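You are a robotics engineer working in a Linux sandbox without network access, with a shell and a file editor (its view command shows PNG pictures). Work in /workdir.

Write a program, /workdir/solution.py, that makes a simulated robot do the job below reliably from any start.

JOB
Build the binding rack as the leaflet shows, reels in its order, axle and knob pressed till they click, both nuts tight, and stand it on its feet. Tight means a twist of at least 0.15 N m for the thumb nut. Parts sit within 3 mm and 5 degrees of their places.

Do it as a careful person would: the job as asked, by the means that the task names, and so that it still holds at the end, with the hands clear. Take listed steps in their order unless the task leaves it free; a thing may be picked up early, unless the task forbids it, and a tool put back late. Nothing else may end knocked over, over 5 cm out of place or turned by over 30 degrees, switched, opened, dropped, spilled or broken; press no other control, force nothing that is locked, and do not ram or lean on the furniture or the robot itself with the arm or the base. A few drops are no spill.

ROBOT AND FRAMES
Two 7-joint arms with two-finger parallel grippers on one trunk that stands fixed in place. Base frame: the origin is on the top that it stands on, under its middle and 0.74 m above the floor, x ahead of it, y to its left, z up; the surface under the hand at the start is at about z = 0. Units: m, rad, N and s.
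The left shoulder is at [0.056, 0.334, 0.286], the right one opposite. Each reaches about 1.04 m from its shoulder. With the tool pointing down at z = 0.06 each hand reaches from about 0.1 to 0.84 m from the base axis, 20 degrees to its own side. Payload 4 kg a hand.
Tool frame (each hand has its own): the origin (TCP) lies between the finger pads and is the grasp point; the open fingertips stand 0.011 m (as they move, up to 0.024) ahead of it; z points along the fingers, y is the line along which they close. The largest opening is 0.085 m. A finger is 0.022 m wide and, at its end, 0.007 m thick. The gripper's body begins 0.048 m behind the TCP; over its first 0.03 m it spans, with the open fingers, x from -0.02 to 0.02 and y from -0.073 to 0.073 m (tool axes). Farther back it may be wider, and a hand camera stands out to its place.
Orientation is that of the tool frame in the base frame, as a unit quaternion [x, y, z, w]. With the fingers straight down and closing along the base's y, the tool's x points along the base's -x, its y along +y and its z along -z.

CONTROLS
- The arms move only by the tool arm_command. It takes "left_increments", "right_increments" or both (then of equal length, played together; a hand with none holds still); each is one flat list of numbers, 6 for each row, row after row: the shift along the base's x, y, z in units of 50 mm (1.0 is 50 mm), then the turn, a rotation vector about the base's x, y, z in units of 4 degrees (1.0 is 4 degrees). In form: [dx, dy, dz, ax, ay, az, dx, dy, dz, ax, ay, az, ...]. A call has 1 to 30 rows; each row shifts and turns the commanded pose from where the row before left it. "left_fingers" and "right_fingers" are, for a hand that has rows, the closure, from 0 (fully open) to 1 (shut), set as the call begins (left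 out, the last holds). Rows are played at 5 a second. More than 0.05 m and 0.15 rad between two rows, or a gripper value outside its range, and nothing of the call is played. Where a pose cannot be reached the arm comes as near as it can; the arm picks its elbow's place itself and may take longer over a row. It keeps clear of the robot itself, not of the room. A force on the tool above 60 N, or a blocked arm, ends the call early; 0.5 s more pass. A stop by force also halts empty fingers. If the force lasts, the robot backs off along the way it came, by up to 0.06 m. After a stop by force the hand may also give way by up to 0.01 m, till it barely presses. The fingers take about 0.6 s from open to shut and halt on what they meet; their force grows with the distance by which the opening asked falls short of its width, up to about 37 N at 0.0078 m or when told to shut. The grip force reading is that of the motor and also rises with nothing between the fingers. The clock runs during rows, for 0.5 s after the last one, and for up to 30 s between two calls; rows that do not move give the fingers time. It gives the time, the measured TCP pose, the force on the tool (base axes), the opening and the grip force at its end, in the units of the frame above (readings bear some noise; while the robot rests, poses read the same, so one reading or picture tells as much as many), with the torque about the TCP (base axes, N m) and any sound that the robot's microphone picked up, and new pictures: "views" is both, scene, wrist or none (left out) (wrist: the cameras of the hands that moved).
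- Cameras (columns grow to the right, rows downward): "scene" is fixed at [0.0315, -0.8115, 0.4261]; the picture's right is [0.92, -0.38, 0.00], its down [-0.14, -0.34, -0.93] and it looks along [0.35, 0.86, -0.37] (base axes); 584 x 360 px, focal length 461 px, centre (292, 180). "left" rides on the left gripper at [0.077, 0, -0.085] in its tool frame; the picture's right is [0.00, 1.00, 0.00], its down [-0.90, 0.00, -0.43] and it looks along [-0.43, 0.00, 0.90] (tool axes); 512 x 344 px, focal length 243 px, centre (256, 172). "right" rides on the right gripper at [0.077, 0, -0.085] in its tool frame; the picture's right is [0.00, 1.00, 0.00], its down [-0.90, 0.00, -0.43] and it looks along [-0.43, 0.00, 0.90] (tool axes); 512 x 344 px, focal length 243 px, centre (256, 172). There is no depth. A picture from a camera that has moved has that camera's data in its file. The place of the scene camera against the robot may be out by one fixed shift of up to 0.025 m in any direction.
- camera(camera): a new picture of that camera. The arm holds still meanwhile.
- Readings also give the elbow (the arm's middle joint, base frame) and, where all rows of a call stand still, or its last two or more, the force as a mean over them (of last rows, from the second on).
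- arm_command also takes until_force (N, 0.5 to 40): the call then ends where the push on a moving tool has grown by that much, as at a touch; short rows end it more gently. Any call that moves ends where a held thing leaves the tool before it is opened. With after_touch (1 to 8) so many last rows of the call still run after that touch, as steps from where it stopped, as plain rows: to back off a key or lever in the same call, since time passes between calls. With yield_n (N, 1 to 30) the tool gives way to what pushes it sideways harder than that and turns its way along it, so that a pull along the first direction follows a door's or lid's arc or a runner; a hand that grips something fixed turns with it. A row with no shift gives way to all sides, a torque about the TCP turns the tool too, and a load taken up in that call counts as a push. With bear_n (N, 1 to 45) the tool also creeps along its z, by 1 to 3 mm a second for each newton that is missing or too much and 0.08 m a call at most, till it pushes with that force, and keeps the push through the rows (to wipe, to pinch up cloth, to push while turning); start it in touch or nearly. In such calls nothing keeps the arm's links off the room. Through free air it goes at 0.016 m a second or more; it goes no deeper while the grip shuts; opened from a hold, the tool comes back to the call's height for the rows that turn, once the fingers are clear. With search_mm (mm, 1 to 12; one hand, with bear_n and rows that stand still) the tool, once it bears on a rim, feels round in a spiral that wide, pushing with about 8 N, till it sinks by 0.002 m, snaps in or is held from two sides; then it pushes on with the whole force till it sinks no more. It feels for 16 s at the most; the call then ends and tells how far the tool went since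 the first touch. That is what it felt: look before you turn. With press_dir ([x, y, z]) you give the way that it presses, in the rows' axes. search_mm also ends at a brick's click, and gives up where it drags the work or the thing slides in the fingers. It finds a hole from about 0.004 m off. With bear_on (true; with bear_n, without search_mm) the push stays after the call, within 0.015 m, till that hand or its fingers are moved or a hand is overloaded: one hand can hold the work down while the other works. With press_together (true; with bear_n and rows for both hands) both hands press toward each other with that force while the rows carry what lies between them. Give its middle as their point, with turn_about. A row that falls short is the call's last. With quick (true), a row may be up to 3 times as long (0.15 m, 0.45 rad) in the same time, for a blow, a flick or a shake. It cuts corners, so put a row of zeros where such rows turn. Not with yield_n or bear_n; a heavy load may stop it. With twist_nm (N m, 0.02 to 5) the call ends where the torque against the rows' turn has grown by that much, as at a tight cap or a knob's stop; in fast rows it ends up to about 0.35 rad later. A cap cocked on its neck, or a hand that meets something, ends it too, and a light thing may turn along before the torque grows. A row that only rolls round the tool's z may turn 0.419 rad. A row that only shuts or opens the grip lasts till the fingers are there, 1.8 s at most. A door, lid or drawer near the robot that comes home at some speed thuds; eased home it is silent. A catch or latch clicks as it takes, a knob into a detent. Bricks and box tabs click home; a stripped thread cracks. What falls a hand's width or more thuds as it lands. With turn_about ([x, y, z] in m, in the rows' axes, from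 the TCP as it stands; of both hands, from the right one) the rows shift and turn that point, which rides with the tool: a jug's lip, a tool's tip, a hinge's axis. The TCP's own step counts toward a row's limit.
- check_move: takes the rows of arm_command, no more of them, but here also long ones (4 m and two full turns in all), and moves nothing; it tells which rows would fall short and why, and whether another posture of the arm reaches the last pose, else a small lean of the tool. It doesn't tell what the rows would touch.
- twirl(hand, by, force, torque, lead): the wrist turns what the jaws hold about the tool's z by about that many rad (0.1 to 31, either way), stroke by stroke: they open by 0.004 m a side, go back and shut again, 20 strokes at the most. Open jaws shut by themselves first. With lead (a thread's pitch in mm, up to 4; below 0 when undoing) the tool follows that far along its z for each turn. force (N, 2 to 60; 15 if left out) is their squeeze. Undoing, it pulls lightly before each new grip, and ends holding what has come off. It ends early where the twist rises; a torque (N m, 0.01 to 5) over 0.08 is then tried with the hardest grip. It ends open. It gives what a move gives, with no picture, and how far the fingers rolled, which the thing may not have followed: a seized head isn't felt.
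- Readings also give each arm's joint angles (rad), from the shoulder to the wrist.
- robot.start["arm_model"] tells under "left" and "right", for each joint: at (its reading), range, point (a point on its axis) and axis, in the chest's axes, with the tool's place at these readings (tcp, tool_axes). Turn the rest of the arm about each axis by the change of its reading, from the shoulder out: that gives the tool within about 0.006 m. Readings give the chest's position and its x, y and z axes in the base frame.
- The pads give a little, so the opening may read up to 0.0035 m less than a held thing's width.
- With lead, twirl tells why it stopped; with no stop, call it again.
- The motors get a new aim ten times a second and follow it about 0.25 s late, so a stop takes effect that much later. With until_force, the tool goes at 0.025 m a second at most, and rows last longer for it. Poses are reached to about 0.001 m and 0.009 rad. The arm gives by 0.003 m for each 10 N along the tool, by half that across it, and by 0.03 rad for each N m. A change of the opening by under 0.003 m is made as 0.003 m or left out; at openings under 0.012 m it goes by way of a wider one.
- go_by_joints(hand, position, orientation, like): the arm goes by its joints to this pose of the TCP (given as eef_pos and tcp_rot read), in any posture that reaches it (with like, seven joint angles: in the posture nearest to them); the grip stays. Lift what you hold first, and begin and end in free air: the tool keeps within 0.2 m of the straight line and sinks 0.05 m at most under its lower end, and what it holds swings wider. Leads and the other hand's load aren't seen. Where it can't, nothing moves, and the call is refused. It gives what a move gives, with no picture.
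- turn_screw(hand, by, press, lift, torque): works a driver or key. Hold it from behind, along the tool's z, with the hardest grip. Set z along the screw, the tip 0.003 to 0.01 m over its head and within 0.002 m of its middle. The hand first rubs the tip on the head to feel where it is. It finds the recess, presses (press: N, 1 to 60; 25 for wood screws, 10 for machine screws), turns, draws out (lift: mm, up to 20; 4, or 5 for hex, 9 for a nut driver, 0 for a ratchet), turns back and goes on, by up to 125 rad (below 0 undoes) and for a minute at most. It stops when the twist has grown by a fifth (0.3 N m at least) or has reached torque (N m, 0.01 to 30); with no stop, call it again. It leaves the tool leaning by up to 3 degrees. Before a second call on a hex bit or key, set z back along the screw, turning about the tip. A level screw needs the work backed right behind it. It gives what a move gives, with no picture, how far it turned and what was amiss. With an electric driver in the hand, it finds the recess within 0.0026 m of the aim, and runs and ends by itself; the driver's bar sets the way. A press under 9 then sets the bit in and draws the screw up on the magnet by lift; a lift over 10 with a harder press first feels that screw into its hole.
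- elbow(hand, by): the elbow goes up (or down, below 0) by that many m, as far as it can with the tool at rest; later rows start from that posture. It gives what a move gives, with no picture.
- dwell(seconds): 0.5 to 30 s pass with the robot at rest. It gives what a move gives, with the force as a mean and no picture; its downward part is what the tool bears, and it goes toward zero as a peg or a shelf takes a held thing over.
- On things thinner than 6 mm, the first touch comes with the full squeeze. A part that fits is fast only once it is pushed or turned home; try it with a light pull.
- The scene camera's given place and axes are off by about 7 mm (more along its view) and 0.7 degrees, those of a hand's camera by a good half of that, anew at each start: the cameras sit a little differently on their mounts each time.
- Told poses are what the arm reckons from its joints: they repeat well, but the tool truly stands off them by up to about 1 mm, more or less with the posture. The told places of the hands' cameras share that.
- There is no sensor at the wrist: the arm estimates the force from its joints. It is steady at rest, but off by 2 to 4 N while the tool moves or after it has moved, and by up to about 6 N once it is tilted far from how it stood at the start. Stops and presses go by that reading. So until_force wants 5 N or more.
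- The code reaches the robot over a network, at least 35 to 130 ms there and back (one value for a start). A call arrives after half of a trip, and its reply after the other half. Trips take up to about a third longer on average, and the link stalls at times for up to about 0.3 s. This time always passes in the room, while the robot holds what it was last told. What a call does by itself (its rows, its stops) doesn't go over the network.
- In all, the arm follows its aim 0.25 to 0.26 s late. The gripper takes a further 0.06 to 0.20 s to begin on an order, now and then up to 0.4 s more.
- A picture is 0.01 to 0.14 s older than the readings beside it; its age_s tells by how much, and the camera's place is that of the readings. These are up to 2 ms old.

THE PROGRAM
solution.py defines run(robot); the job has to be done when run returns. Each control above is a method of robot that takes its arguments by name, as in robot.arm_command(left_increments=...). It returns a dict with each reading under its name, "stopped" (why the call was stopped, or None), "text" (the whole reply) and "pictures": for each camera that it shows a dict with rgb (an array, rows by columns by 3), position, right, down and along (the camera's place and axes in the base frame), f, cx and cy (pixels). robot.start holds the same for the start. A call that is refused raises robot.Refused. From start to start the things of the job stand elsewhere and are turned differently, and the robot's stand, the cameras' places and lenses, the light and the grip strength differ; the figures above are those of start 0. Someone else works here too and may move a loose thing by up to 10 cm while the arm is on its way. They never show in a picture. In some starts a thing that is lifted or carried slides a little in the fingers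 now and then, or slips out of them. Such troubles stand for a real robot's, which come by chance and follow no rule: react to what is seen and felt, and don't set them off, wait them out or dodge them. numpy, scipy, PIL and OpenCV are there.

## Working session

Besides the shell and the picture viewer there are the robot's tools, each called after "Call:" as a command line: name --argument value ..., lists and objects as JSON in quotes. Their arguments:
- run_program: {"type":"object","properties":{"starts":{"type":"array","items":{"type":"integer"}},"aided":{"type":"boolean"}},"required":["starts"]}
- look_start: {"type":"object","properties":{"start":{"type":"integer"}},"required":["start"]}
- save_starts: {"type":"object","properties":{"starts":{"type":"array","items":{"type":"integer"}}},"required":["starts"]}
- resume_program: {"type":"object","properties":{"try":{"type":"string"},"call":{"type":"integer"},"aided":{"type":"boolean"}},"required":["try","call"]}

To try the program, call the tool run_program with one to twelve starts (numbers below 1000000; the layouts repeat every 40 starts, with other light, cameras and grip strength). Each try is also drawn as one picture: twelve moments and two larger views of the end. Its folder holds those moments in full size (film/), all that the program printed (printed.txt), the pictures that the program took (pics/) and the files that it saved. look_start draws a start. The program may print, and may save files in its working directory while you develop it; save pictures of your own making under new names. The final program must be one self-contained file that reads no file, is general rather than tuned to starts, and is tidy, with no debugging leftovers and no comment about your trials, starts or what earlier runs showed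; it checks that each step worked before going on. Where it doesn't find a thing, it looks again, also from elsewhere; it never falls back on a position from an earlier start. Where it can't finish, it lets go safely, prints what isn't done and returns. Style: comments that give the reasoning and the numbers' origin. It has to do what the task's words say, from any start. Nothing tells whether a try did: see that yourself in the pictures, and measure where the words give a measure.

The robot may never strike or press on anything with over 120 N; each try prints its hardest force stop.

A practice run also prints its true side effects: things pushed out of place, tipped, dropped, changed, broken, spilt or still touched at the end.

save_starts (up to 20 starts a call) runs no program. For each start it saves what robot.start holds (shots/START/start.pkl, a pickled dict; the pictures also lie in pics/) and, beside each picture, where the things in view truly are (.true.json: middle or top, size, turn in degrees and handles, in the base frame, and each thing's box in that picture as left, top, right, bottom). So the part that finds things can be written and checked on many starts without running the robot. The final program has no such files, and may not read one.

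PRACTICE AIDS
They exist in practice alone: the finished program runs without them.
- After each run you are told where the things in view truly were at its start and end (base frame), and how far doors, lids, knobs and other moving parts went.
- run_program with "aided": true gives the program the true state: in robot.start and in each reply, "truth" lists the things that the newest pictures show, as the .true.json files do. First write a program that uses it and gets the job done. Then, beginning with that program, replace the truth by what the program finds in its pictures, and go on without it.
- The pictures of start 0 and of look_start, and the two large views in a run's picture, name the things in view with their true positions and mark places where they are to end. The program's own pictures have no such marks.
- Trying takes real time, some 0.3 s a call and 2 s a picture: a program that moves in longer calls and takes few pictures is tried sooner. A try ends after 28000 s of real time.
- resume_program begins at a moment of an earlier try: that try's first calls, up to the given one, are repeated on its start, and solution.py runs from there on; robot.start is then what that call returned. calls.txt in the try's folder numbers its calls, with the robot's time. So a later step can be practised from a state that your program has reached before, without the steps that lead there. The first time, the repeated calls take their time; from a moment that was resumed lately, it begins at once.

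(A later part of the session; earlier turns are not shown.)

Call:
run_program --starts '[28,29,30,31,32,33,34,35,36,37,38,39]' --aided false

```text
start 28: the program ran to its end; ended at 1450 s after 852 calls; force stops 0; side effects: none; picture: runs/037_start28/film.png
truly, at the start (base frame, m): rack frame middle [0.233, 0.098, 0.107], turned -100.0 degrees; spacer ring middle [0.361, -0.05, 0.005], turned -2.0 degrees; binding reel middle [0.136, -0.114, 0.015], turned 179.0 degrees; spacer ring middle [0.298, -0.023, 0.005], turned 3.0 degrees; binding reel middle [0.409, -0.342, 0.015], turned 83.0 degrees; spacer ring middle [0.336, 0.075, 0.005], turned -77.0 degrees; binding reel middle [0.152, -0.253, 0.015], turned -105.0 degrees; spacer ring middle [0.501, -0.342, 0.005], turned -7.0 degrees; binding reel middle [0.356, -0.125, 0.015], turned 46.0 degrees; spacer ring middle [0.408, -0.278, 0.005], turned 88.0 degrees; rail sleeve middle [0.465, 0.366, 0.06], turned -94.0 degrees; rail sleeve middle [0.461, 0.316, 0.06], turned -94.0 degrees; rail sleeve middle [0.457, 0.267, 0.06], turned -94.0 degrees; rail sleeve middle [0.453, 0.217, 0.06], turned -94.0 degrees; end cheek middle [0.249, 0.324, 0.007], turned 141.0 degrees; reel axle middle [0.469, 0.419, 0.11], turned -94.0 degrees
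truly, at the end (base frame, m): rack frame middle [0.206, -0.066, 0.059], turned -45.0 degrees; spacer ring middle [0.21, -0.063, 0.092], turned -45.0 degrees; binding reel middle [0.252, -0.02, 0.091], turned 135.0 degrees; spacer ring middle [0.238, -0.034, 0.092], turned -45.0 degrees; binding reel middle [0.224, -0.048, 0.091], turned 135.0 degrees; binding reel middle [0.195, -0.078, 0.092], turned 135.0 degrees; spacer ring middle [0.152, -0.12, 0.092], turned 135.0 degrees; binding reel middle [0.166, -0.106, 0.092], turned 135.0 degrees; spacer ring middle [0.181, -0.092, 0.091], turned 135.0 degrees; rail sleeve middle [0.205, 0.005, 0.018], turned -45.0 degrees; rail sleeve middle [0.216, -0.13, 0.019], turned 142.0 degrees; rail sleeve middle [0.143, -0.056, 0.018], turned -45.0 degrees; rail sleeve middle [0.278, -0.068, 0.019], turned -45.0 degrees; end cheek middle [0.144, -0.129, 0.059], turned -45.0 degrees; reel axle middle [0.205, -0.067, 0.092], turned -56.0 degrees; thumb nut middle [0.171, -0.175, 0.019], turned -45.0 degrees
Mishap: the red reel is no longer where it was
The rack is built and stands on its feet.

start 29: the program ran to its end; ended at 1354 s after 816 calls; force stops 0; side effects: none; picture: runs/037_start29/film.png
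truly, at the start (base frame, m): rack frame middle [0.349, -0.059, 0.107], turned -87.0 degrees; spacer ring middle [0.236, -0.142, 0.005], turned 167.0 degrees; binding reel middle [0.325, -0.344, 0.015], turned -136.0 degrees; spacer ring middle [0.421, -0.233, 0.005], turned 44.0 degrees; binding reel middle [0.56, -0.434, 0.015], turned -10.0 degrees; spacer ring middle [0.444, -0.091, 0.005], turned -48.0 degrees; binding reel middle [0.435, -0.343, 0.015], turned 90.0 degrees; spacer ring middle [0.299, -0.437, 0.005], turned 68.0 degrees; binding reel middle [0.353, -0.212, 0.015], turned 110.0 degrees; spacer ring middle [0.179, -0.228, 0.005], turned -88.0 degrees; rail sleeve middle [0.427, 0.331, 0.06], turned -83.0 degrees; rail sleeve middle [0.433, 0.281, 0.06], turned -83.0 degrees; rail sleeve middle [0.439, 0.232, 0.06], turned -83.0 degrees; rail sleeve middle [0.445, 0.182, 0.06], turned -83.0 degrees; end cheek middle [0.162, 0.179, 0.007], turned -74.0 degrees; reel axle middle [0.421, 0.383, 0.11], turned -83.0 degrees
truly, at the end (base frame, m): rack frame middle [0.165, 0.065, 0.059], turned -135.0 degrees; spacer ring middle [0.168, 0.062, 0.092], turned 42.0 degrees; binding reel middle [0.211, 0.019, 0.091], turned -135.0 degrees; spacer ring middle [0.14, 0.091, 0.092], turned 45.0 degrees; binding reel middle [0.182, 0.048, 0.091], turned 44.0 degrees; spacer ring middle [0.111, 0.119, 0.092], turned -135.0 degrees; binding reel middle [0.154, 0.076, 0.092], turned 45.0 degrees; binding reel middle [0.126, 0.105, 0.092], turned 45.0 degrees; rail sleeve middle [0.101, 0.055, 0.018], turned 46.0 degrees; rail sleeve middle [0.175, 0.128, 0.018], turned -136.0 degrees; rail sleeve middle [0.163, -0.006, 0.018], turned -140.0 degrees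; rail sleeve middle [0.236, 0.066, 0.018], turned -136.0 degrees; end cheek middle [0.103, 0.128, 0.059], turned -135.0 degrees; reel axle middle [0.164, 0.066, 0.092], turned -135.0 degrees; thumb nut middle [0.056, 0.101, 0.019], turned 47.0 degrees; axle knob middle [0.09, 0.14, 0.093], turned -135.0 degrees
The rack is built and stands on its feet.

start 30: the program ran to its end; ended at 1425 s after 841 calls; force stops 0; side effects: none; picture: runs/037_start30/film.png
truly, at the start (base frame, m): rack frame middle [0.375, -0.021, 0.107], turned 156.0 degrees; spacer ring middle [0.14, -0.033, 0.005], turned 91.0 degrees; binding reel middle [0.25, -0.158, 0.015], turned -161.0 degrees; spacer ring middle [0.543, 0.174, 0.005], turned 105.0 degrees; binding reel middle [0.354, -0.192, 0.015], turned -55.0 degrees; spacer ring middle [0.225, -0.252, 0.005], turned -79.0 degrees; binding reel middle [0.367, -0.32, 0.015], turned 121.0 degrees; spacer ring middle [0.286, -0.242, 0.005], turned -5.0 degrees; binding reel middle [0.483, -0.382, 0.015], turned 159.0 degrees; spacer ring middle [0.295, -0.309, 0.005], turned -178.0 degrees; rail sleeve middle [0.442, 0.322, 0.06], turned -85.0 degrees; rail sleeve middle [0.446, 0.272, 0.06], turned -85.0 degrees; rail sleeve middle [0.45, 0.222, 0.06], turned -85.0 degrees; rail sleeve middle [0.454, 0.173, 0.06], turned -85.0 degrees; end cheek middle [0.304, 0.169, 0.007], turned -66.0 degrees; reel axle middle [0.437, 0.375, 0.11], turned -85.0 degrees
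truly, at the end (base frame, m): rack frame middle [0.164, 0.065, 0.059], turned -135.0 degrees; spacer ring middle [0.225, 0.005, 0.092], turned 45.0 degrees; binding reel middle [0.211, 0.019, 0.092], turned 46.0 degrees; binding reel middle [0.182, 0.048, 0.092], turned 45.0 degrees; binding reel middle [0.153, 0.076, 0.092], turned 45.0 degrees; binding reel middle [0.125, 0.104, 0.091], turned -135.0 degrees; rail sleeve middle [0.236, 0.066, 0.018], turned 45.0 degrees; rail sleeve middle [0.163, -0.008, 0.018], turned 46.0 degrees; rail sleeve middle [0.174, 0.128, 0.018], turned 46.0 degrees; rail sleeve middle [0.101, 0.053, 0.018], turned 46.0 degrees; end cheek middle [0.102, 0.126, 0.059], turned -135.0 degrees; thumb nut middle [0.055, 0.098, 0.019], turned 45.0 degrees; thumb nut middle [0.128, 0.173, 0.018], turned 45.0 degrees; axle knob middle [0.089, 0.139, 0.092], turned -135.0 degrees
The rack is built and stands on its feet.

start 31: the program ran to its end; ended at 1478 s after 890 calls; force stops 0; side effects: none; picture: runs/037_start31/film.png
truly, at the start (base frame, m): rack frame middle [0.264, -0.135, 0.107], turned -7.0 degrees; binding reel middle [0.234, -0.389, 0.015], turned -13.0 degrees; spacer ring middle [0.358, -0.448, 0.005], turned -150.0 degrees; binding reel middle [0.241, -0.272, 0.015], turned 150.0 degrees; spacer ring middle [0.442, -0.491, 0.005], turned 17.0 degrees; binding reel middle [0.139, -0.432, 0.015], turned 65.0 degrees; spacer ring middle [0.426, -0.259, 0.005], turned 73.0 degrees; binding reel middle [0.148, -0.262, 0.015], turned -105.0 degrees; spacer ring middle [0.44, -0.335, 0.005], turned 21.0 degrees; rail sleeve middle [0.413, 0.148, 0.06], turned -93.0 degrees; rail sleeve middle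 [0.41, 0.098, 0.06], turned -93.0 degrees; rail sleeve middle [0.408, 0.049, 0.06], turned -93.0 degrees; rail sleeve middle [0.406, -0.001, 0.06], turned -93.0 degrees; end cheek middle [0.21, 0.099, 0.007], turned 28.0 degrees; reel axle middle [0.415, 0.201, 0.11], turned -93.0 degrees; thumb nut middle [0.171, 0.222, 0.007], turned 123.0 degrees
truly, at the end (base frame, m): rack frame middle [0.319, -0.316, 0.059], turned -1.0 degrees; spacer ring middle [0.318, -0.392, 0.091], turned -1.0 degrees; binding reel middle [0.32, -0.251, 0.091], turned -1.0 degrees; binding reel middle [0.319, -0.292, 0.091], turned 179.0 degrees; binding reel middle [0.319, -0.332, 0.091], turned -1.0 degrees; spacer ring middle [0.319, -0.312, 0.091], turned 179.0 degrees; binding reel middle [0.318, -0.372, 0.091], turned -1.0 degrees; spacer ring middle [0.319, -0.352, 0.091], turned 179.0 degrees; rail sleeve middle [0.371, -0.354, 0.018], turned -1.0 degrees; rail sleeve middle [0.266, -0.353, 0.017], turned -1.0 degrees; rail sleeve middle [0.372, -0.267, 0.019], turned -1.0 degrees; rail sleeve middle [0.268, -0.265, 0.018], turned 179.0 degrees; end cheek middle [0.318, -0.404, 0.059], turned -1.0 degrees; reel axle middle [0.319, -0.317, 0.092], turned -1.0 degrees; thumb nut middle [0.369, -0.419, 0.018], turned 179.0 degrees; thumb nut middle [0.265, -0.417, 0.018], turned 179.0 degrees
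Mishap: the fingers did not close on the spacer
Mishap: the teal reel slipped out of the right hand
The rack is built and stands on its feet.

start 32: the program ran to its end; ended at 1380 s after 826 calls; force stops 0; side effects: none; picture: runs/037_start32/film.png
truly, at the start (base frame, m): rack frame middle [0.262, 0.069, 0.107], turned -1.0 degrees; spacer ring middle [0.429, 0.067, 0.005], turned 103.0 degrees; binding reel middle [0.322, -0.441, 0.015], turned -124.0 degrees; spacer ring middle [0.358, -0.094, 0.005], turned -180.0 degrees; binding reel middle [0.454, -0.334, 0.015], turned 9.0 degrees; spacer ring middle [0.465, -0.133, 0.005], turned 104.0 degrees; binding reel middle [0.396, -0.244, 0.015], turned 23.0 degrees; spacer ring middle [0.45, -0.022, 0.005], turned 29.0 degrees; binding reel middle [0.174, -0.131, 0.015], turned -118.0 degrees; rail sleeve middle [0.477, 0.345, 0.06], turned -95.0 degrees; rail sleeve middle [0.472, 0.295, 0.06], turned -95.0 degrees; rail sleeve middle [0.468, 0.245, 0.06], turned -95.0 degrees; rail sleeve middle [0.463, 0.195, 0.06], turned -95.0 degrees; end cheek middle [0.34, 0.244, 0.007], turned 80.0 degrees; reel axle middle [0.482, 0.398, 0.11], turned -95.0 degrees; thumb nut middle [0.31, 0.386, 0.007], turned 129.0 degrees
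truly, at the end (base frame, m): rack frame middle [0.234, -0.091, 0.059], turned -9.0 degrees; spacer ring middle [0.248, -0.007, 0.092], turned 171.0 degrees; binding reel middle [0.245, -0.026, 0.092], turned -9.0 degrees; spacer ring middle [0.235, -0.087, 0.091], turned 171.0 degrees; binding reel middle [0.238, -0.067, 0.091], turned 171.0 degrees; spacer ring middle [0.228, -0.126, 0.091], turned -9.0 degrees; binding reel middle [0.232, -0.107, 0.091], turned -9.0 degrees; spacer ring middle [0.241, -0.046, 0.091], turned -9.0 degrees; binding reel middle [0.225, -0.146, 0.091], turned 170.0 degrees; spacer ring middle [0.222, -0.166, 0.091], turned -9.0 degrees; rail sleeve middle [0.279, -0.136, 0.018], turned 171.0 degrees; rail sleeve middle [0.176, -0.119, 0.018], turned 171.0 degrees; rail sleeve middle [0.294, -0.05, 0.018], turned 170.0 degrees; rail sleeve middle [0.19, -0.033, 0.019], turned 171.0 degrees; end cheek middle [0.219, -0.177, 0.059], turned -9.0 degrees; reel axle middle [0.234, -0.092, 0.092], turned 170.0 degrees
Mishap: the spacer is no longer where it was
The rack is built and stands on its feet.

start 33: the program ran to its end; ended at 1343 s after 800 calls; force stops 0; side effects: none; picture: runs/037_start33/film.png
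truly, at the start (base frame, m): rack frame middle [0.382, 0.11, 0.107], turned 175.0 degrees; binding reel middle [0.439, -0.268, 0.015], turned -19.0 degrees; spacer ring middle [0.285, -0.117, 0.005], turned 7.0 degrees; binding reel middle [0.234, -0.252, 0.015], turned 34.0 degrees; spacer ring middle [0.408, -0.071, 0.005], turned -159.0 degrees; binding reel middle [0.369, -0.383, 0.015], turned -143.0 degrees; spacer ring middle [0.418, -0.132, 0.005], turned 175.0 degrees; binding reel middle [0.196, -0.099, 0.015], turned 75.0 degrees; spacer ring middle [0.435, -0.186, 0.005], turned 45.0 degrees; rail sleeve middle [0.497, 0.392, 0.06], turned -85.0 degrees; rail sleeve middle [0.501, 0.342, 0.06], turned -85.0 degrees; rail sleeve middle [0.505, 0.293, 0.06], turned -85.0 degrees; rail sleeve middle [0.509, 0.243, 0.06], turned -85.0 degrees; reel axle middle [0.492, 0.445, 0.11], turned -85.0 degrees; thumb nut middle [0.398, 0.227, 0.007], turned -127.0 degrees; axle knob middle [0.453, 0.013, 0.01], turned -110.0 degrees
truly, at the end (base frame, m): rack frame middle [0.36, 0.264, 0.059], turned -180.0 degrees; binding reel middle [0.36, 0.199, 0.092], turned 0.0 degrees; binding reel middle [0.36, 0.239, 0.092], turned 0.0 degrees; binding reel middle [0.36, 0.28, 0.092], turned -180.0 degrees; binding reel middle [0.359, 0.32, 0.091], turned 0.0 degrees; rail sleeve middle [0.412, 0.215, 0.018], turned -180.0 degrees; rail sleeve middle [0.307, 0.214, 0.019], turned -180.0 degrees; rail sleeve middle [0.411, 0.302, 0.018], turned 6.0 degrees; rail sleeve middle [0.307, 0.301, 0.018], turned -180.0 degrees; end cheek middle [0.359, 0.352, 0.059], turned -180.0 degrees; thumb nut middle [0.307, 0.365, 0.019], turned -180.0 degrees; thumb nut middle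 [0.411, 0.366, 0.018], turned -180.0 degrees; axle knob middle [0.359, 0.37, 0.092], turned 177.0 degrees; thread box middle [0.21, -0.61, 0.015], turned -2.0 degrees; address label middle [0.445, -0.64, 0.075], turned -90.0 degrees
The rack is built and stands on its feet.

start 34: the program ran to its end; ended at 1462 s after 871 calls; force stops 0; side effects: none; picture: runs/037_start34/film.png
truly, at the start (base frame, m): rack frame middle [0.369, 0.056, 0.107], turned -30.0 degrees; spacer ring middle [0.327, -0.21, 0.005], turned 74.0 degrees; binding reel middle [0.309, -0.32, 0.015], turned -176.0 degrees; spacer ring middle [0.239, 0.035, 0.005], turned 111.0 degrees; binding reel middle [0.383, -0.42, 0.015], turned -139.0 degrees; spacer ring middle [0.174, -0.171, 0.005], turned -84.0 degrees; binding reel middle [0.278, -0.114, 0.015], turned -165.0 degrees; spacer ring middle [0.374, -0.284, 0.005], turned -98.0 degrees; binding reel middle [0.144, 0.02, 0.015], turned 157.0 degrees; spacer ring middle [0.384, -0.15, 0.005], turned 15.0 degrees; rail sleeve middle [0.466, 0.355, 0.06], turned -62.0 degrees; rail sleeve middle [0.489, 0.311, 0.06], turned -62.0 degrees; rail sleeve middle [0.513, 0.267, 0.06], turned -62.0 degrees; rail sleeve middle [0.537, 0.223, 0.06], turned -62.0 degrees; end cheek middle [0.291, 0.251, 0.007], turned -68.0 degrees; reel axle middle [0.441, 0.402, 0.11], turned -62.0 degrees
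truly, at the end (base frame, m): rack frame middle [0.281, -0.087, 0.059], turned -36.0 degrees; spacer ring middle [0.283, -0.084, 0.091], turned 144.0 degrees; binding reel middle [0.319, -0.034, 0.091], turned -36.0 degrees; spacer ring middle [0.331, -0.018, 0.091], turned -36.0 degrees; binding reel middle [0.295, -0.068, 0.091], turned -36.0 degrees; spacer ring middle [0.259, -0.116, 0.091], turned -36.0 degrees; binding reel middle [0.271, -0.1, 0.091], turned 144.0 degrees; spacer ring middle [0.308, -0.051, 0.091], turned -36.0 degrees; binding reel middle [0.248, -0.132, 0.091], turned 143.0 degrees; spacer ring middle [0.236, -0.148, 0.091], turned 144.0 degrees; rail sleeve middle [0.268, -0.016, 0.019], turned -36.0 degrees; rail sleeve middle [0.353, -0.078, 0.018], turned 144.0 degrees; rail sleeve middle [0.301, -0.148, 0.018], turned -36.0 degrees; rail sleeve middle [0.216, -0.086, 0.018], turned -36.0 degrees; end cheek middle [0.229, -0.158, 0.059], turned -36.0 degrees; reel axle middle [0.28, -0.088, 0.092], turned -36.0 degrees
Mishap: the axle does not come to rest in its place
The rack is built and stands on its feet.

start 35: the program ran to its end; ended at 1450 s after 854 calls; force stops 0; side effects: none; picture: runs/037_start35/film.png
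truly, at the start (base frame, m): rack frame middle [0.382, 0.02, 0.107], turned 84.0 degrees; spacer ring middle [0.25, -0.032, 0.005], turned 82.0 degrees; binding reel middle [0.252, 0.065, 0.015], turned -43.0 degrees; binding reel middle [0.257, -0.134, 0.015], turned 140.0 degrees; spacer ring middle [0.47, -0.162, 0.005], turned 123.0 degrees; binding reel middle [0.241, -0.338, 0.015], turned 116.0 degrees; spacer ring middle [0.24, -0.22, 0.005], turned 6.0 degrees; binding reel middle [0.134, -0.224, 0.015], turned 49.0 degrees; spacer ring middle [0.496, -0.289, 0.005], turned -105.0 degrees; rail sleeve middle [0.538, 0.378, 0.06], turned -99.0 degrees; rail sleeve middle [0.531, 0.328, 0.06], turned -99.0 degrees; rail sleeve middle [0.523, 0.279, 0.06], turned -99.0 degrees; rail sleeve middle [0.516, 0.23, 0.06], turned -99.0 degrees; end cheek middle [0.311, 0.272, 0.007], turned -154.0 degrees; reel axle middle [0.546, 0.43, 0.11], turned -99.0 degrees; thumb nut middle [0.407, 0.571, 0.007], turned 5.0 degrees
truly, at the end (base frame, m): rack frame middle [0.203, -0.113, 0.059], turned -45.0 degrees; binding reel middle [0.249, -0.067, 0.091], turned 135.0 degrees; binding reel middle [0.22, -0.096, 0.091], turned 135.0 degrees; spacer ring middle [0.149, -0.167, 0.091], turned -45.0 degrees; binding reel middle [0.191, -0.124, 0.091], turned 135.0 degrees; binding reel middle [0.163, -0.153, 0.091], turned -45.0 degrees; rail sleeve middle [0.139, -0.102, 0.018], turned 135.0 degrees; rail sleeve middle [0.213, -0.176, 0.018], turned 135.0 degrees; rail sleeve middle [0.274, -0.114, 0.018], turned -45.0 degrees; rail sleeve middle [0.201, -0.041, 0.018], turned -45.0 degrees; end cheek middle [0.14, -0.175, 0.059], turned -45.0 degrees; thumb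 nut middle [0.168, -0.222, 0.018], turned 135.0 degrees; axle knob middle [0.128, -0.188, 0.092], turned -45.0 degrees; thread box middle [0.21, -0.61, 0.015], turned -2.0 degrees; address label middle [0.445, -0.64, 0.075], turned -90.0 degrees
Mishap: the spacer is no longer where it was
The rack is built and stands on its feet.

start 36: the program ran to its end; ended at 1396 s after 839 calls; force stops 0; side effects: none; picture: runs/037_start36/film.png
truly, at the start (base frame, m): rack frame middle [0.292, 0.136, 0.107], turned -177.0 degrees; spacer ring middle [0.441, -0.065, 0.005], turned -138.0 degrees; binding reel middle [0.212, -0.162, 0.015], turned -17.0 degrees; spacer ring middle [0.47, -0.204, 0.005], turned 45.0 degrees; binding reel middle [0.415, -0.279, 0.015], turned -12.0 degrees; spacer ring middle [0.408, 0.211, 0.005], turned 88.0 degrees; binding reel middle [0.4, -0.19, 0.015], turned 119.0 degrees; spacer ring middle [0.459, 0.041, 0.005], turned -110.0 degrees; binding reel middle [0.215, -0.259, 0.015], turned 26.0 degrees; spacer ring middle [0.245, -0.088, 0.005], turned 6.0 degrees; rail sleeve middle [0.507, 0.376, 0.06], turned -96.0 degrees; rail sleeve middle [0.502, 0.326, 0.06], turned -96.0 degrees; rail sleeve middle [0.498, 0.276, 0.06], turned -96.0 degrees; rail sleeve middle [0.493, 0.226, 0.06], turned -96.0 degrees; end cheek middle [0.16, 0.524, 0.007], turned -14.0 degrees; reel axle middle [0.513, 0.428, 0.11], turned -96.0 degrees
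truly, at the end (base frame, m): rack frame middle [0.303, 0.311, 0.059], turned 178.0 degrees; spacer ring middle [0.306, 0.387, 0.091], turned 177.0 degrees; binding reel middle [0.3, 0.246, 0.091], turned -2.0 degrees; spacer ring middle [0.305, 0.347, 0.091], turned 178.0 degrees; binding reel middle [0.302, 0.287, 0.091], turned -2.0 degrees; spacer ring middle [0.303, 0.307, 0.091], turned 177.0 degrees; binding reel middle [0.304, 0.327, 0.091], turned 178.0 degrees; binding reel middle [0.305, 0.367, 0.091], turned 34.0 degrees; spacer ring middle [0.301, 0.266, 0.091], turned -2.0 degrees; rail sleeve middle [0.249, 0.263, 0.018], turned 178.0 degrees; rail sleeve middle [0.356, 0.346, 0.018], turned 178.0 degrees; rail sleeve middle [0.253, 0.35, 0.017], turned 178.0 degrees; rail sleeve middle [0.353, 0.259, 0.018], turned -3.0 degrees; end cheek middle [0.307, 0.399, 0.059], turned 178.0 degrees; reel axle middle [0.303, 0.312, 0.092], turned 177.0 degrees; thumb nut middle [0.255, 0.414, 0.018], turned 178.0 degrees
Mishap: the fingers did not close on the spacer
The rack is built and stands on its feet.

start 37: the program ran to its end; ended at 1470 s after 852 calls; force stops 0; side effects: none; picture: runs/037_start37/film.png
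truly, at the start (base frame, m): rack frame middle [0.31, -0.041, 0.107], turned 35.0 degrees; spacer ring middle [0.436, -0.169, 0.005], turned 109.0 degrees; binding reel middle [0.166, -0.14, 0.015], turned 10.0 degrees; spacer ring middle [0.499, -0.066, 0.005], turned -12.0 degrees; binding reel middle [0.35, -0.195, 0.015], turned -138.0 degrees; spacer ring middle [0.233, -0.368, 0.005], turned -106.0 degrees; binding reel middle [0.387, -0.344, 0.015], turned 165.0 degrees; spacer ring middle [0.436, -0.097, 0.005], turned 140.0 degrees; binding reel middle [0.216, -0.266, 0.015], turned 166.0 degrees; spacer ring middle [0.519, -0.418, 0.005], turned 30.0 degrees; rail sleeve middle [0.52, 0.253, 0.06], turned -121.0 degrees; rail sleeve middle [0.494, 0.21, 0.06], turned -121.0 degrees; rail sleeve middle [0.468, 0.167, 0.06], turned -121.0 degrees; rail sleeve middle [0.442, 0.125, 0.06], turned -121.0 degrees; end cheek middle [0.174, 0.163, 0.007], turned -145.0 degrees; reel axle middle [0.547, 0.298, 0.11], turned -121.0 degrees
truly, at the end (base frame, m): rack frame middle [0.163, -0.117, 0.059], turned -45.0 degrees; spacer ring middle [0.195, -0.084, 0.092], turned 135.0 degrees; binding reel middle [0.209, -0.071, 0.092], turned -45.0 degrees; spacer ring middle [0.109, -0.17, 0.091], turned -45.0 degrees; binding reel middle [0.18, -0.099, 0.092], turned -45.0 degrees; spacer ring middle [0.224, -0.056, 0.092], turned -45.0 degrees; binding reel middle [0.152, -0.128, 0.092], turned 135.0 degrees; spacer ring middle [0.166, -0.114, 0.091], turned -45.0 degrees; binding reel middle [0.123, -0.156, 0.091], turned 134.0 degrees; spacer ring middle [0.138, -0.142, 0.091], turned 135.0 degrees; rail sleeve middle [0.1, -0.106, 0.018], turned 135.0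 degrees; rail sleeve middle [0.173, -0.18, 0.018], turned 135.0 degrees; rail sleeve middle [0.235, -0.118, 0.019], turned -45.0 degrees; rail sleeve middle [0.163, -0.045, 0.018], turned -45.0 degrees; end cheek middle [0.101, -0.178, 0.059], turned -45.0 degrees; reel axle middle [0.163, -0.117, 0.092], turned 135.0 degrees
The rack is built and stands on its feet.

start 38: the program ran to its end; ended at 1502 s after 897 calls; force stops 0; side effects: none; picture: runs/037_start38/film.png
truly, at the start (base frame, m): rack frame middle [0.361, -0.047, 0.107], turned -90.0 degrees; binding reel middle [0.175, -0.12, 0.015], turned 80.0 degrees; spacer ring middle [0.343, -0.358, 0.005], turned -70.0 degrees; binding reel middle [0.209, -0.354, 0.015], turned -169.0 degrees; spacer ring middle [0.379, -0.496, 0.005], turned 49.0 degrees; binding reel middle [0.452, -0.276, 0.015], turned -88.0 degrees; spacer ring middle [0.311, -0.431, 0.005], turned -59.0 degrees; binding reel middle [0.349, -0.208, 0.015], turned -168.0 degrees; spacer ring middle [0.466, -0.446, 0.005], turned -81.0 degrees; rail sleeve middle [0.487, 0.3, 0.06], turned -77.0 degrees; rail sleeve middle [0.498, 0.252, 0.06], turned -77.0 degrees; rail sleeve middle [0.51, 0.203, 0.06], turned -77.0 degrees; rail sleeve middle [0.521, 0.154, 0.06], turned -77.0 degrees; end cheek middle [0.357, 0.163, 0.007], turned 92.0 degrees; reel axle middle [0.475, 0.352, 0.11], turned -77.0 degrees; thumb nut middle [0.349, 0.35, 0.007], turned -14.0 degrees
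truly, at the end (base frame, m): rack frame middle [0.202, -0.115, 0.059], turned -45.0 degrees; spacer ring middle [0.205, -0.112, 0.091], turned -45.0 degrees; binding reel middle [0.248, -0.069, 0.091], turned -45.0 degrees; spacer ring middle [0.234, -0.083, 0.091], turned -45.0 degrees; binding reel middle [0.219, -0.098, 0.092], turned 136.0 degrees; spacer ring middle [0.262, -0.055, 0.091], turned -44.0 degrees; binding reel middle [0.191, -0.126, 0.092], turned -45.0 degrees; spacer ring middle [0.176, -0.14, 0.092], turned -45.0 degrees; binding reel middle [0.162, -0.155, 0.092], turned -46.0 degrees; spacer ring middle [0.148, -0.169, 0.092], turned 135.0 degrees; rail sleeve middle [0.212, -0.179, 0.019], turned -47.0 degrees; rail sleeve middle [0.139, -0.105, 0.018], turned -45.0 degrees; rail sleeve middle [0.274, -0.117, 0.018], turned -45.0 degrees; rail sleeve middle [0.2, -0.044, 0.018], turned -45.0 degrees; end cheek middle [0.139, -0.177, 0.059], turned -45.0 degrees; reel axle middle [0.201, -0.116, 0.092], turned -45.0 degrees
Mishap: the spacer is no longer where it was
Mishap: the spacer slipped out of the right hand
Mishap: the spacer slipped out of the right hand
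The rack is built and stands on its feet.

start 39: the program ran to its end; ended at 2915 s after 1309 calls; force stops 0; side effects: none; picture: runs/037_start39/film.png
truly, at the start (base frame, m): rack frame middle [0.336, -0.119, 0.107], turned 160.0 degrees; spacer ring middle [0.304, -0.373, 0.005], turned 71.0 degrees; binding reel middle [0.194, -0.306, 0.015], turned 38.0 degrees; spacer ring middle [0.496, -0.023, 0.005], turned 147.0 degrees; binding reel middle [0.416, -0.472, 0.015], turned -123.0 degrees; spacer ring middle [0.493, -0.156, 0.005], turned 82.0 degrees; spacer ring middle [0.422, 0.007, 0.005], turned 176.0 degrees; binding reel middle [0.623, -0.415, 0.015], turned -162.0 degrees; spacer ring middle [0.194, -0.472, 0.005], turned 76.0 degrees; rail sleeve middle [0.484, 0.252, 0.06], turned -88.0 degrees; rail sleeve middle [0.486, 0.202, 0.06], turned -88.0 degrees; rail sleeve middle [0.488, 0.152, 0.06], turned -88.0 degrees; rail sleeve middle [0.49, 0.102, 0.06], turned -88.0 degrees; reel axle middle [0.482, 0.305, 0.11], turned -88.0 degrees; thumb nut middle [0.151, 0.296, 0.007], turned 177.0 degrees; thumb nut middle [0.562, 0.213, 0.007], turned 100.0 degrees
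truly, at the end (base frame, m): rack frame middle [0.335, -0.111, 0.107], turned 160.0 degrees; binding reel middle [0.324, -0.142, 0.042], turned 3.0 degrees; spacer ring middle [0.324, -0.142, 0.141], turned -13.0 degrees; binding reel middle [0.325, -0.142, 0.082], turned -128.0 degrees; spacer ring middle [0.324, -0.142, 0.181], turned 91.0 degrees; binding reel middle [0.325, -0.142, 0.122], turned -72.0 degrees; spacer ring middle [0.324, -0.142, 0.102], turned 33.0 degrees; binding reel middle [0.325, -0.142, 0.161], turned -90.0 degrees; rail sleeve middle [0.398, -0.091, 0.145], turned -103.0 degrees; rail sleeve middle [0.3, -0.055, 0.058], turned 132.0 degrees; rail sleeve middle [0.398, -0.091, 0.058], turned -14.0 degrees; rail sleeve middle [0.494, 0.088, 0.06], turned 133.0 degrees; end cheek middle [0.234, 0.057, 0.007], turned 169.0 degrees; reel axle middle [0.324, -0.143, 0.108], turned 129.0 degrees; thumb nut middle [0.151, 0.296, 0.007], turned 177.0 degrees; axle knob middle [0.289, -0.449, 0.01], turned 172.0 degrees
Mishap: the axle slipped out of the left hand
Mishap: the axle is nowhere to be seen
Mishap: the axle is nowhere to be seen
Mishap: the axle is nowhere to be seen
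Mishap: the axle is nowhere to be seen
Mishap: the holder is no longer where it was
Mishap: the spacer is no longer where it was
Mishap: the purple reel slipped out of the right hand
Mishap: the sleeve is no longer where it was
Mishap: the sleeve is nowhere to be seen
Mishap: the sleeve is nowhere to be seen
Mishap: the sleeve is nowhere to be seen
Mishap: the sleeve is nowhere to be seen
Mishap: the sleeve is nowhere to be seen
Mishap: the sleeve is nowhere to be seen
Mishap: the sleeve is nowhere to be seen
Mishap: the sleeve is nowhere to be seen
Mishap: the sleeve is nowhere to be seen
Stopped: that did not get better with more tries. Not done: sleeve, cheek, nut, nut, knob, standing the rack up
```

View /workdir/runs/037_start39/film.png

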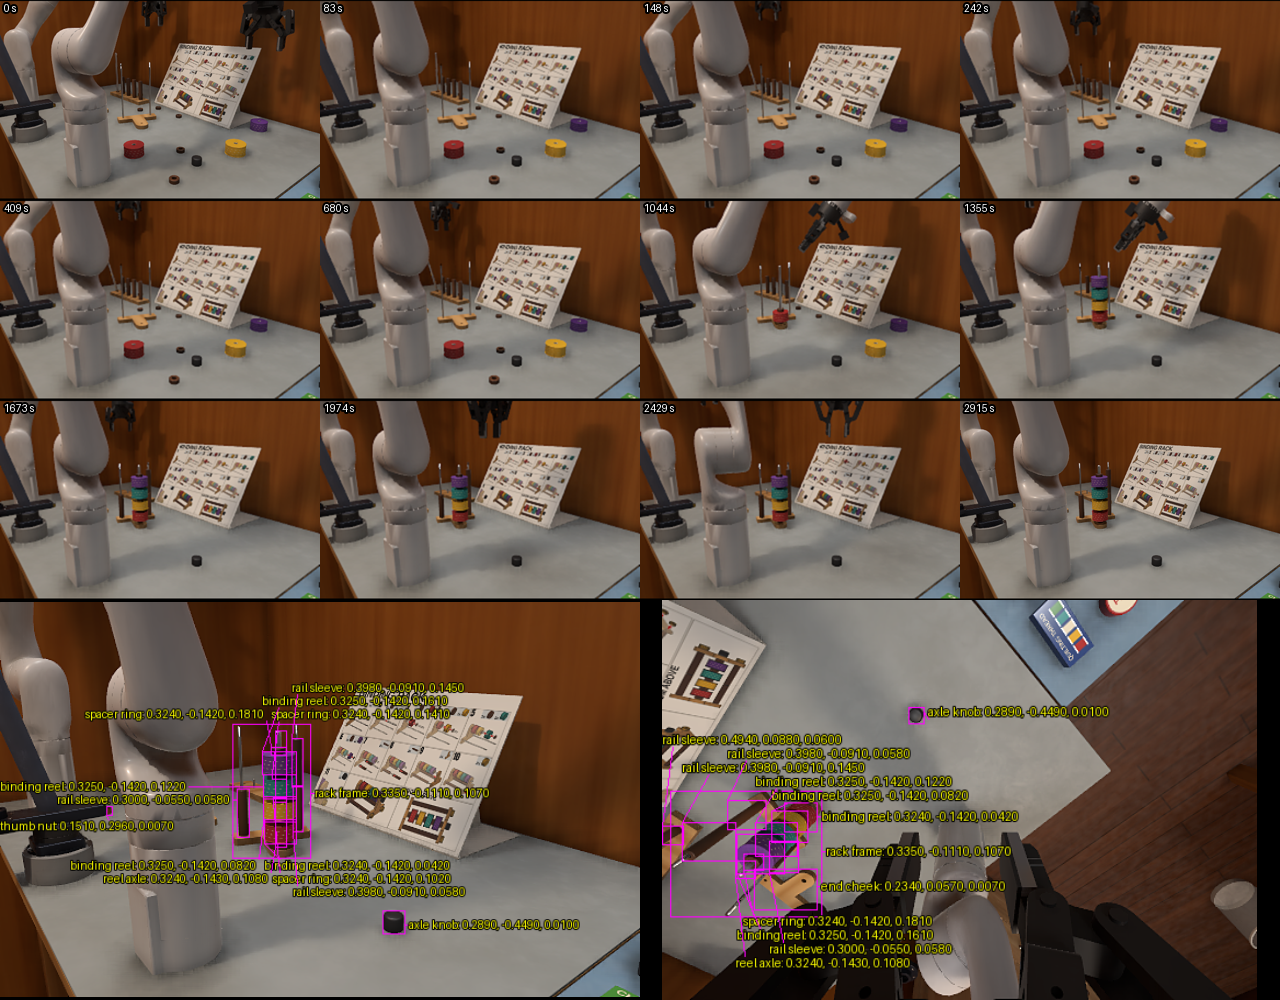

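```bash
cd /workdir && ls runs/037_start39 runs/037_start39/film | head -40; ls runs/037_start39/pics | grep png | tr '\n' ' ' | cut -c1-3000; head -60 runs/037_start39/calls.txt | cut -c1-160
```

```text
runs/037_start39:
calls.txt
film
film.png
pics
printed.txt
solution.py

runs/037_start39/film:
00_0s.png
01_83s.png
02_148s.png
03_242s.png
04_409s.png
05_680s.png
06_1044s.png
07_1355s.png
08_1673s.png
09_1974s.png
10_2429s.png
11_2915s.png
000_left.png 000_right.png 000_scene.png 003_right.png 007_right.png 011_right.png 015_right.png 021_left.png 025_left.png 029_left.png 032_left.png 038_left.png 042_left.png 056_left.png 060_left.png 063_left.png 067_left.png 070_left.png 074_left.png 078_left.png 081_left.png 085_left.png 091_right.png 095_right.png 098_right.png 1001_left.png 1006_right.png 1009_right.png 1013_right.png 1016_right.png 1020_left.png 1023_left.png 1026_left.png 1029_left.png 102_right.png 1032_left.png 1035_left.png 1038_left.png 1041_left.png 1044_left.png 1047_left.png 1053_right.png 1056_right.png 1059_right.png 1062_right.png 1066_left.png 1069_left.png 1072_left.png 1075_left.png 1078_left.png 107_left.png 1081_left.png 1084_left.png 1087_left.png 1090_left.png 1093_left.png 1097_left.png 1101_left.png 1105_left.png 110_left.png 1110_right.png 1113_right.png 1116_right.png 1119_right.png 1123_left.png 1126_left.png 1129_left.png 1132_left.png 1135_left.png 1140_left.png 1144_left.png 1147_left.png 114_left.png 1150_left.png 1153_left.png 1156_left.png 1159_left.png 1162_left.png 1165_left.png 1169_left.png 1173_left.png 1178_right.png 117_left.png 1181_right.png 1184_right.png 1188_right.png 1192_left.png 1195_left.png 1198_left.png 1201_left.png 1204_left.png 1209_left.png 1213_left.png 1216_left.png 1219_left.png 121_left.png 1222_left.png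 1225_left.png 1228_left.png 1231_left.png 1234_left.png 1238_left.png 1243_left.png 1248_right.png 124_left.png 1251_right.png 1254_right.png 1257_right.png 1261_left.png 1264_left.png 1267_left.png 1270_left.png 1273_left.png 1276_left.png 1279_left.png 127_left.png 1282_left.png 1285_left.png 1288_left.png 1293_right.png 1297_right.png 1300_right.png 1303_right.png 1307_left.png 1310_left.png 1313_left.png 1316_left.png 1319_left.png 131_left.png 1322_left.png 1325_left.png 1328_left.png 1331_left.png 1334_left.png 1337_left.png 1341_left.png 1345_left.png 134_left.png 1351_right.png 1354_right.png 1357_right.png 1360_right.png 1364_left.png 1367_left.png 1370_left.png 1373_left.png 137_left.png 143_right.png 146_right.png 150_right.png 153_right.png 158_left.png 161_left.png 165_left.png 168_left.png 172_left.png 175_left.png 178_left.png 181_left.png 185_left.png 188_left.png 191_left.png 194_left.png 198_left.png 203_right.png 207_right.png 210_right.png 213_right.png 218_left.png 221_left.png 224_left.png 227_left.png 231_left.png 234_left.png 237_left.png 240_left.png 243_left.png 247_left.png 250_left.png 253_left.png 256_left.png 262_right.png 265_right.png 268_right.png 272_right.png 276_left.png 279_left.png 282_left.png 285_left.png 289_left.png 292_left.png 295_left.png 298_left.png 301_left.png 304_left.png 308_left.png 311_left.png 314_left.png 319_right.png 322_right.png 326_right.png 329_right.png 333_left.png 336_left.png 339_left.png 343_left.png 347_left.png 350_left.png 362_left.png 368_right.png 371_right.png 374_right.png 377_right.png 381_right.png 384_right.png 391_left.png 394_right.png 421_rig
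1 3.2 s go_by_joints
2 4.0 s arm_command
3 4.0 s camera
4 8.5 s go_by_joints
5 9.3 s arm_command
6 9.4 s camera
7 16.2 s go_by_joints
8 17.0 s arm_command
9 17.1 s camera
10 28.0 s go_by_joints
11 28.8 s arm_command
12 28.8 s camera
13 36.1 s go_by_joints
14 43.1 s go_by_joints
15 43.9 s arm_command
16 44.0 s camera
17 49.6 s go_by_joints
18 50.4 s arm_command
19 50.5 s camera
20 56.5 s go_by_joints
21 57.3 s arm_command
22 57.4 s camera
23 60.1 s go_by_joints
24 60.9 s arm_command
25 61.0 s camera
26 83.4 s go_by_joints
27 84.8 s arm_command
28 86.7 s go_by_joints
29 87.5 s arm_command
30 87.6 s camera
31 89.6 s arm_command
32 90.4 s arm_command
33 90.5 s camera
34 92.0 s arm_command
35 93.6 s arm_command
36 94.8 s arm_command
37 95.6 s arm_command
38 96.8 s arm_command
39 98.2 s arm_command
40 99.4 s arm_command
41 101.4 s arm_command
42 102.8 s arm_command
43 104.4 s go_by_joints
44 105.2 s arm_command
45 105.3 s camera
46 108.5 s go_by_joints
47 109.3 s arm_command
48 109.4 s camera
49 112.7 s go_by_joints
50 113.5 s arm_command
51 113.5 s camera
52 122.2 s go_by_joints
53 122.9 s arm_command
54 123.0 s camera
55 126.5 s go_by_joints
56 127.2 s arm_command
57 127.3 s camera
58 130.7 s go_by_joints
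59 131.5 s arm_command
60 131.6 s camera
```

```bash
cd /workdir && ls runs/037_start39/pics | grep png | sort -n | sed 's/.png//;s/_left/l/;s/_right/r/' | tr '\n' ' ' | cut -c300-1400; cat runs/037_start39/pics/060_left.json; cat > tmp/m.py <<'EOF'
import sys,glob,cv2,numpy as np
run,cols,scale=sys.argv[1],int(sys.argv[2]),float(sys.argv[3])
ims=[]
for n in sys.argv[4:]:
    f=glob.glob(f'runs/{run}/pics/{int(n):03d}_*.png')[0]
    im=cv2.resize(cv2.imread(f),None,fx=scale,fy=scale); cv2.putText(im,f.split('/')[-1],(5,15),0,0.5,(0,255,255)); ims.append(im)
while len(ims)%cols: ims.append(ims[0]*0)
cv2.imwrite('tmp/a.png',np.vstack([np.hstack(ims[i:i+cols]) for i in range(0,len(ims),cols)]))
EOF
./py tmp/m.py 037_start39 3 1 56 60 63 350 362 368
```

```text
 224l 227l 231l 234l 237l 240l 243l 247l 250l 253l 256l 262r 265r 268r 272r 276l 279l 282l 285l 289l 292l 295l 298l 301l 304l 308l 311l 314l 319r 322r 326r 329r 333l 336l 339l 343l 347l 350l 362l 368r 371r 374r 377r 381r 384r 391l 394r 421r 424r 434r 453r 456r 466r 480r 483r 493r 507r 510r 520r 534r 537r 549r 565r 568r 585r 599r 602r 608r 611r 614r 619r 622r 633r 655r 658r 671r 674r 677r 681r 684r 697r 710r 713r 724r 739l 742l 754l 775l 778l 788l 801l 804l 819l 832l 838l 841l 844l 847l 850l 854l 857l 860l 863l 868r 871r 874r 877r 881l 884l 888l 891l 894l 897l 900l 903l 906l 909l 914r 917r 920r 923r 928l 931l 934l 937l 940l 943l 946l 949l 952l 955l 960r 963r 966r 970r 974l 977l 980l 983l 986l 989l 992l 995l 998l 1001l 1006r 1009r 1013r 1016r 1020l 1023l 1026l 1029l 1032l 1035l 1038l 1041l 1044l 1047l 1053r 1056r 1059r 1062r 1066l 1069l 1072l 1075l 1078l 1081l 1084l 1087l 1090l 1093l 1097l 1101l 1105l 1110r 1113r 1116r 1119r 1123l 1126l 1129l 1132l 1135l 1140l 1144l 1147l 1150l 1153l 1156l 1159l 1162l 1165l 1169l 1173l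 1178r 1181r 1184r 1188r 1192l 1195l 1198l 1201l 1204l 1209l 1213l 12
{"position": [0.6635, 0.3035, 0.3989], "right": [-0.0068, -1.0, 0.0015], "down": [-0.9017, 0.0069, 0.4324], "along": [-0.4324, 0.0016, -0.9017], "f": 243.2, "cx": 256.0, "cy": 172.0, "age_s": 0.112}
```

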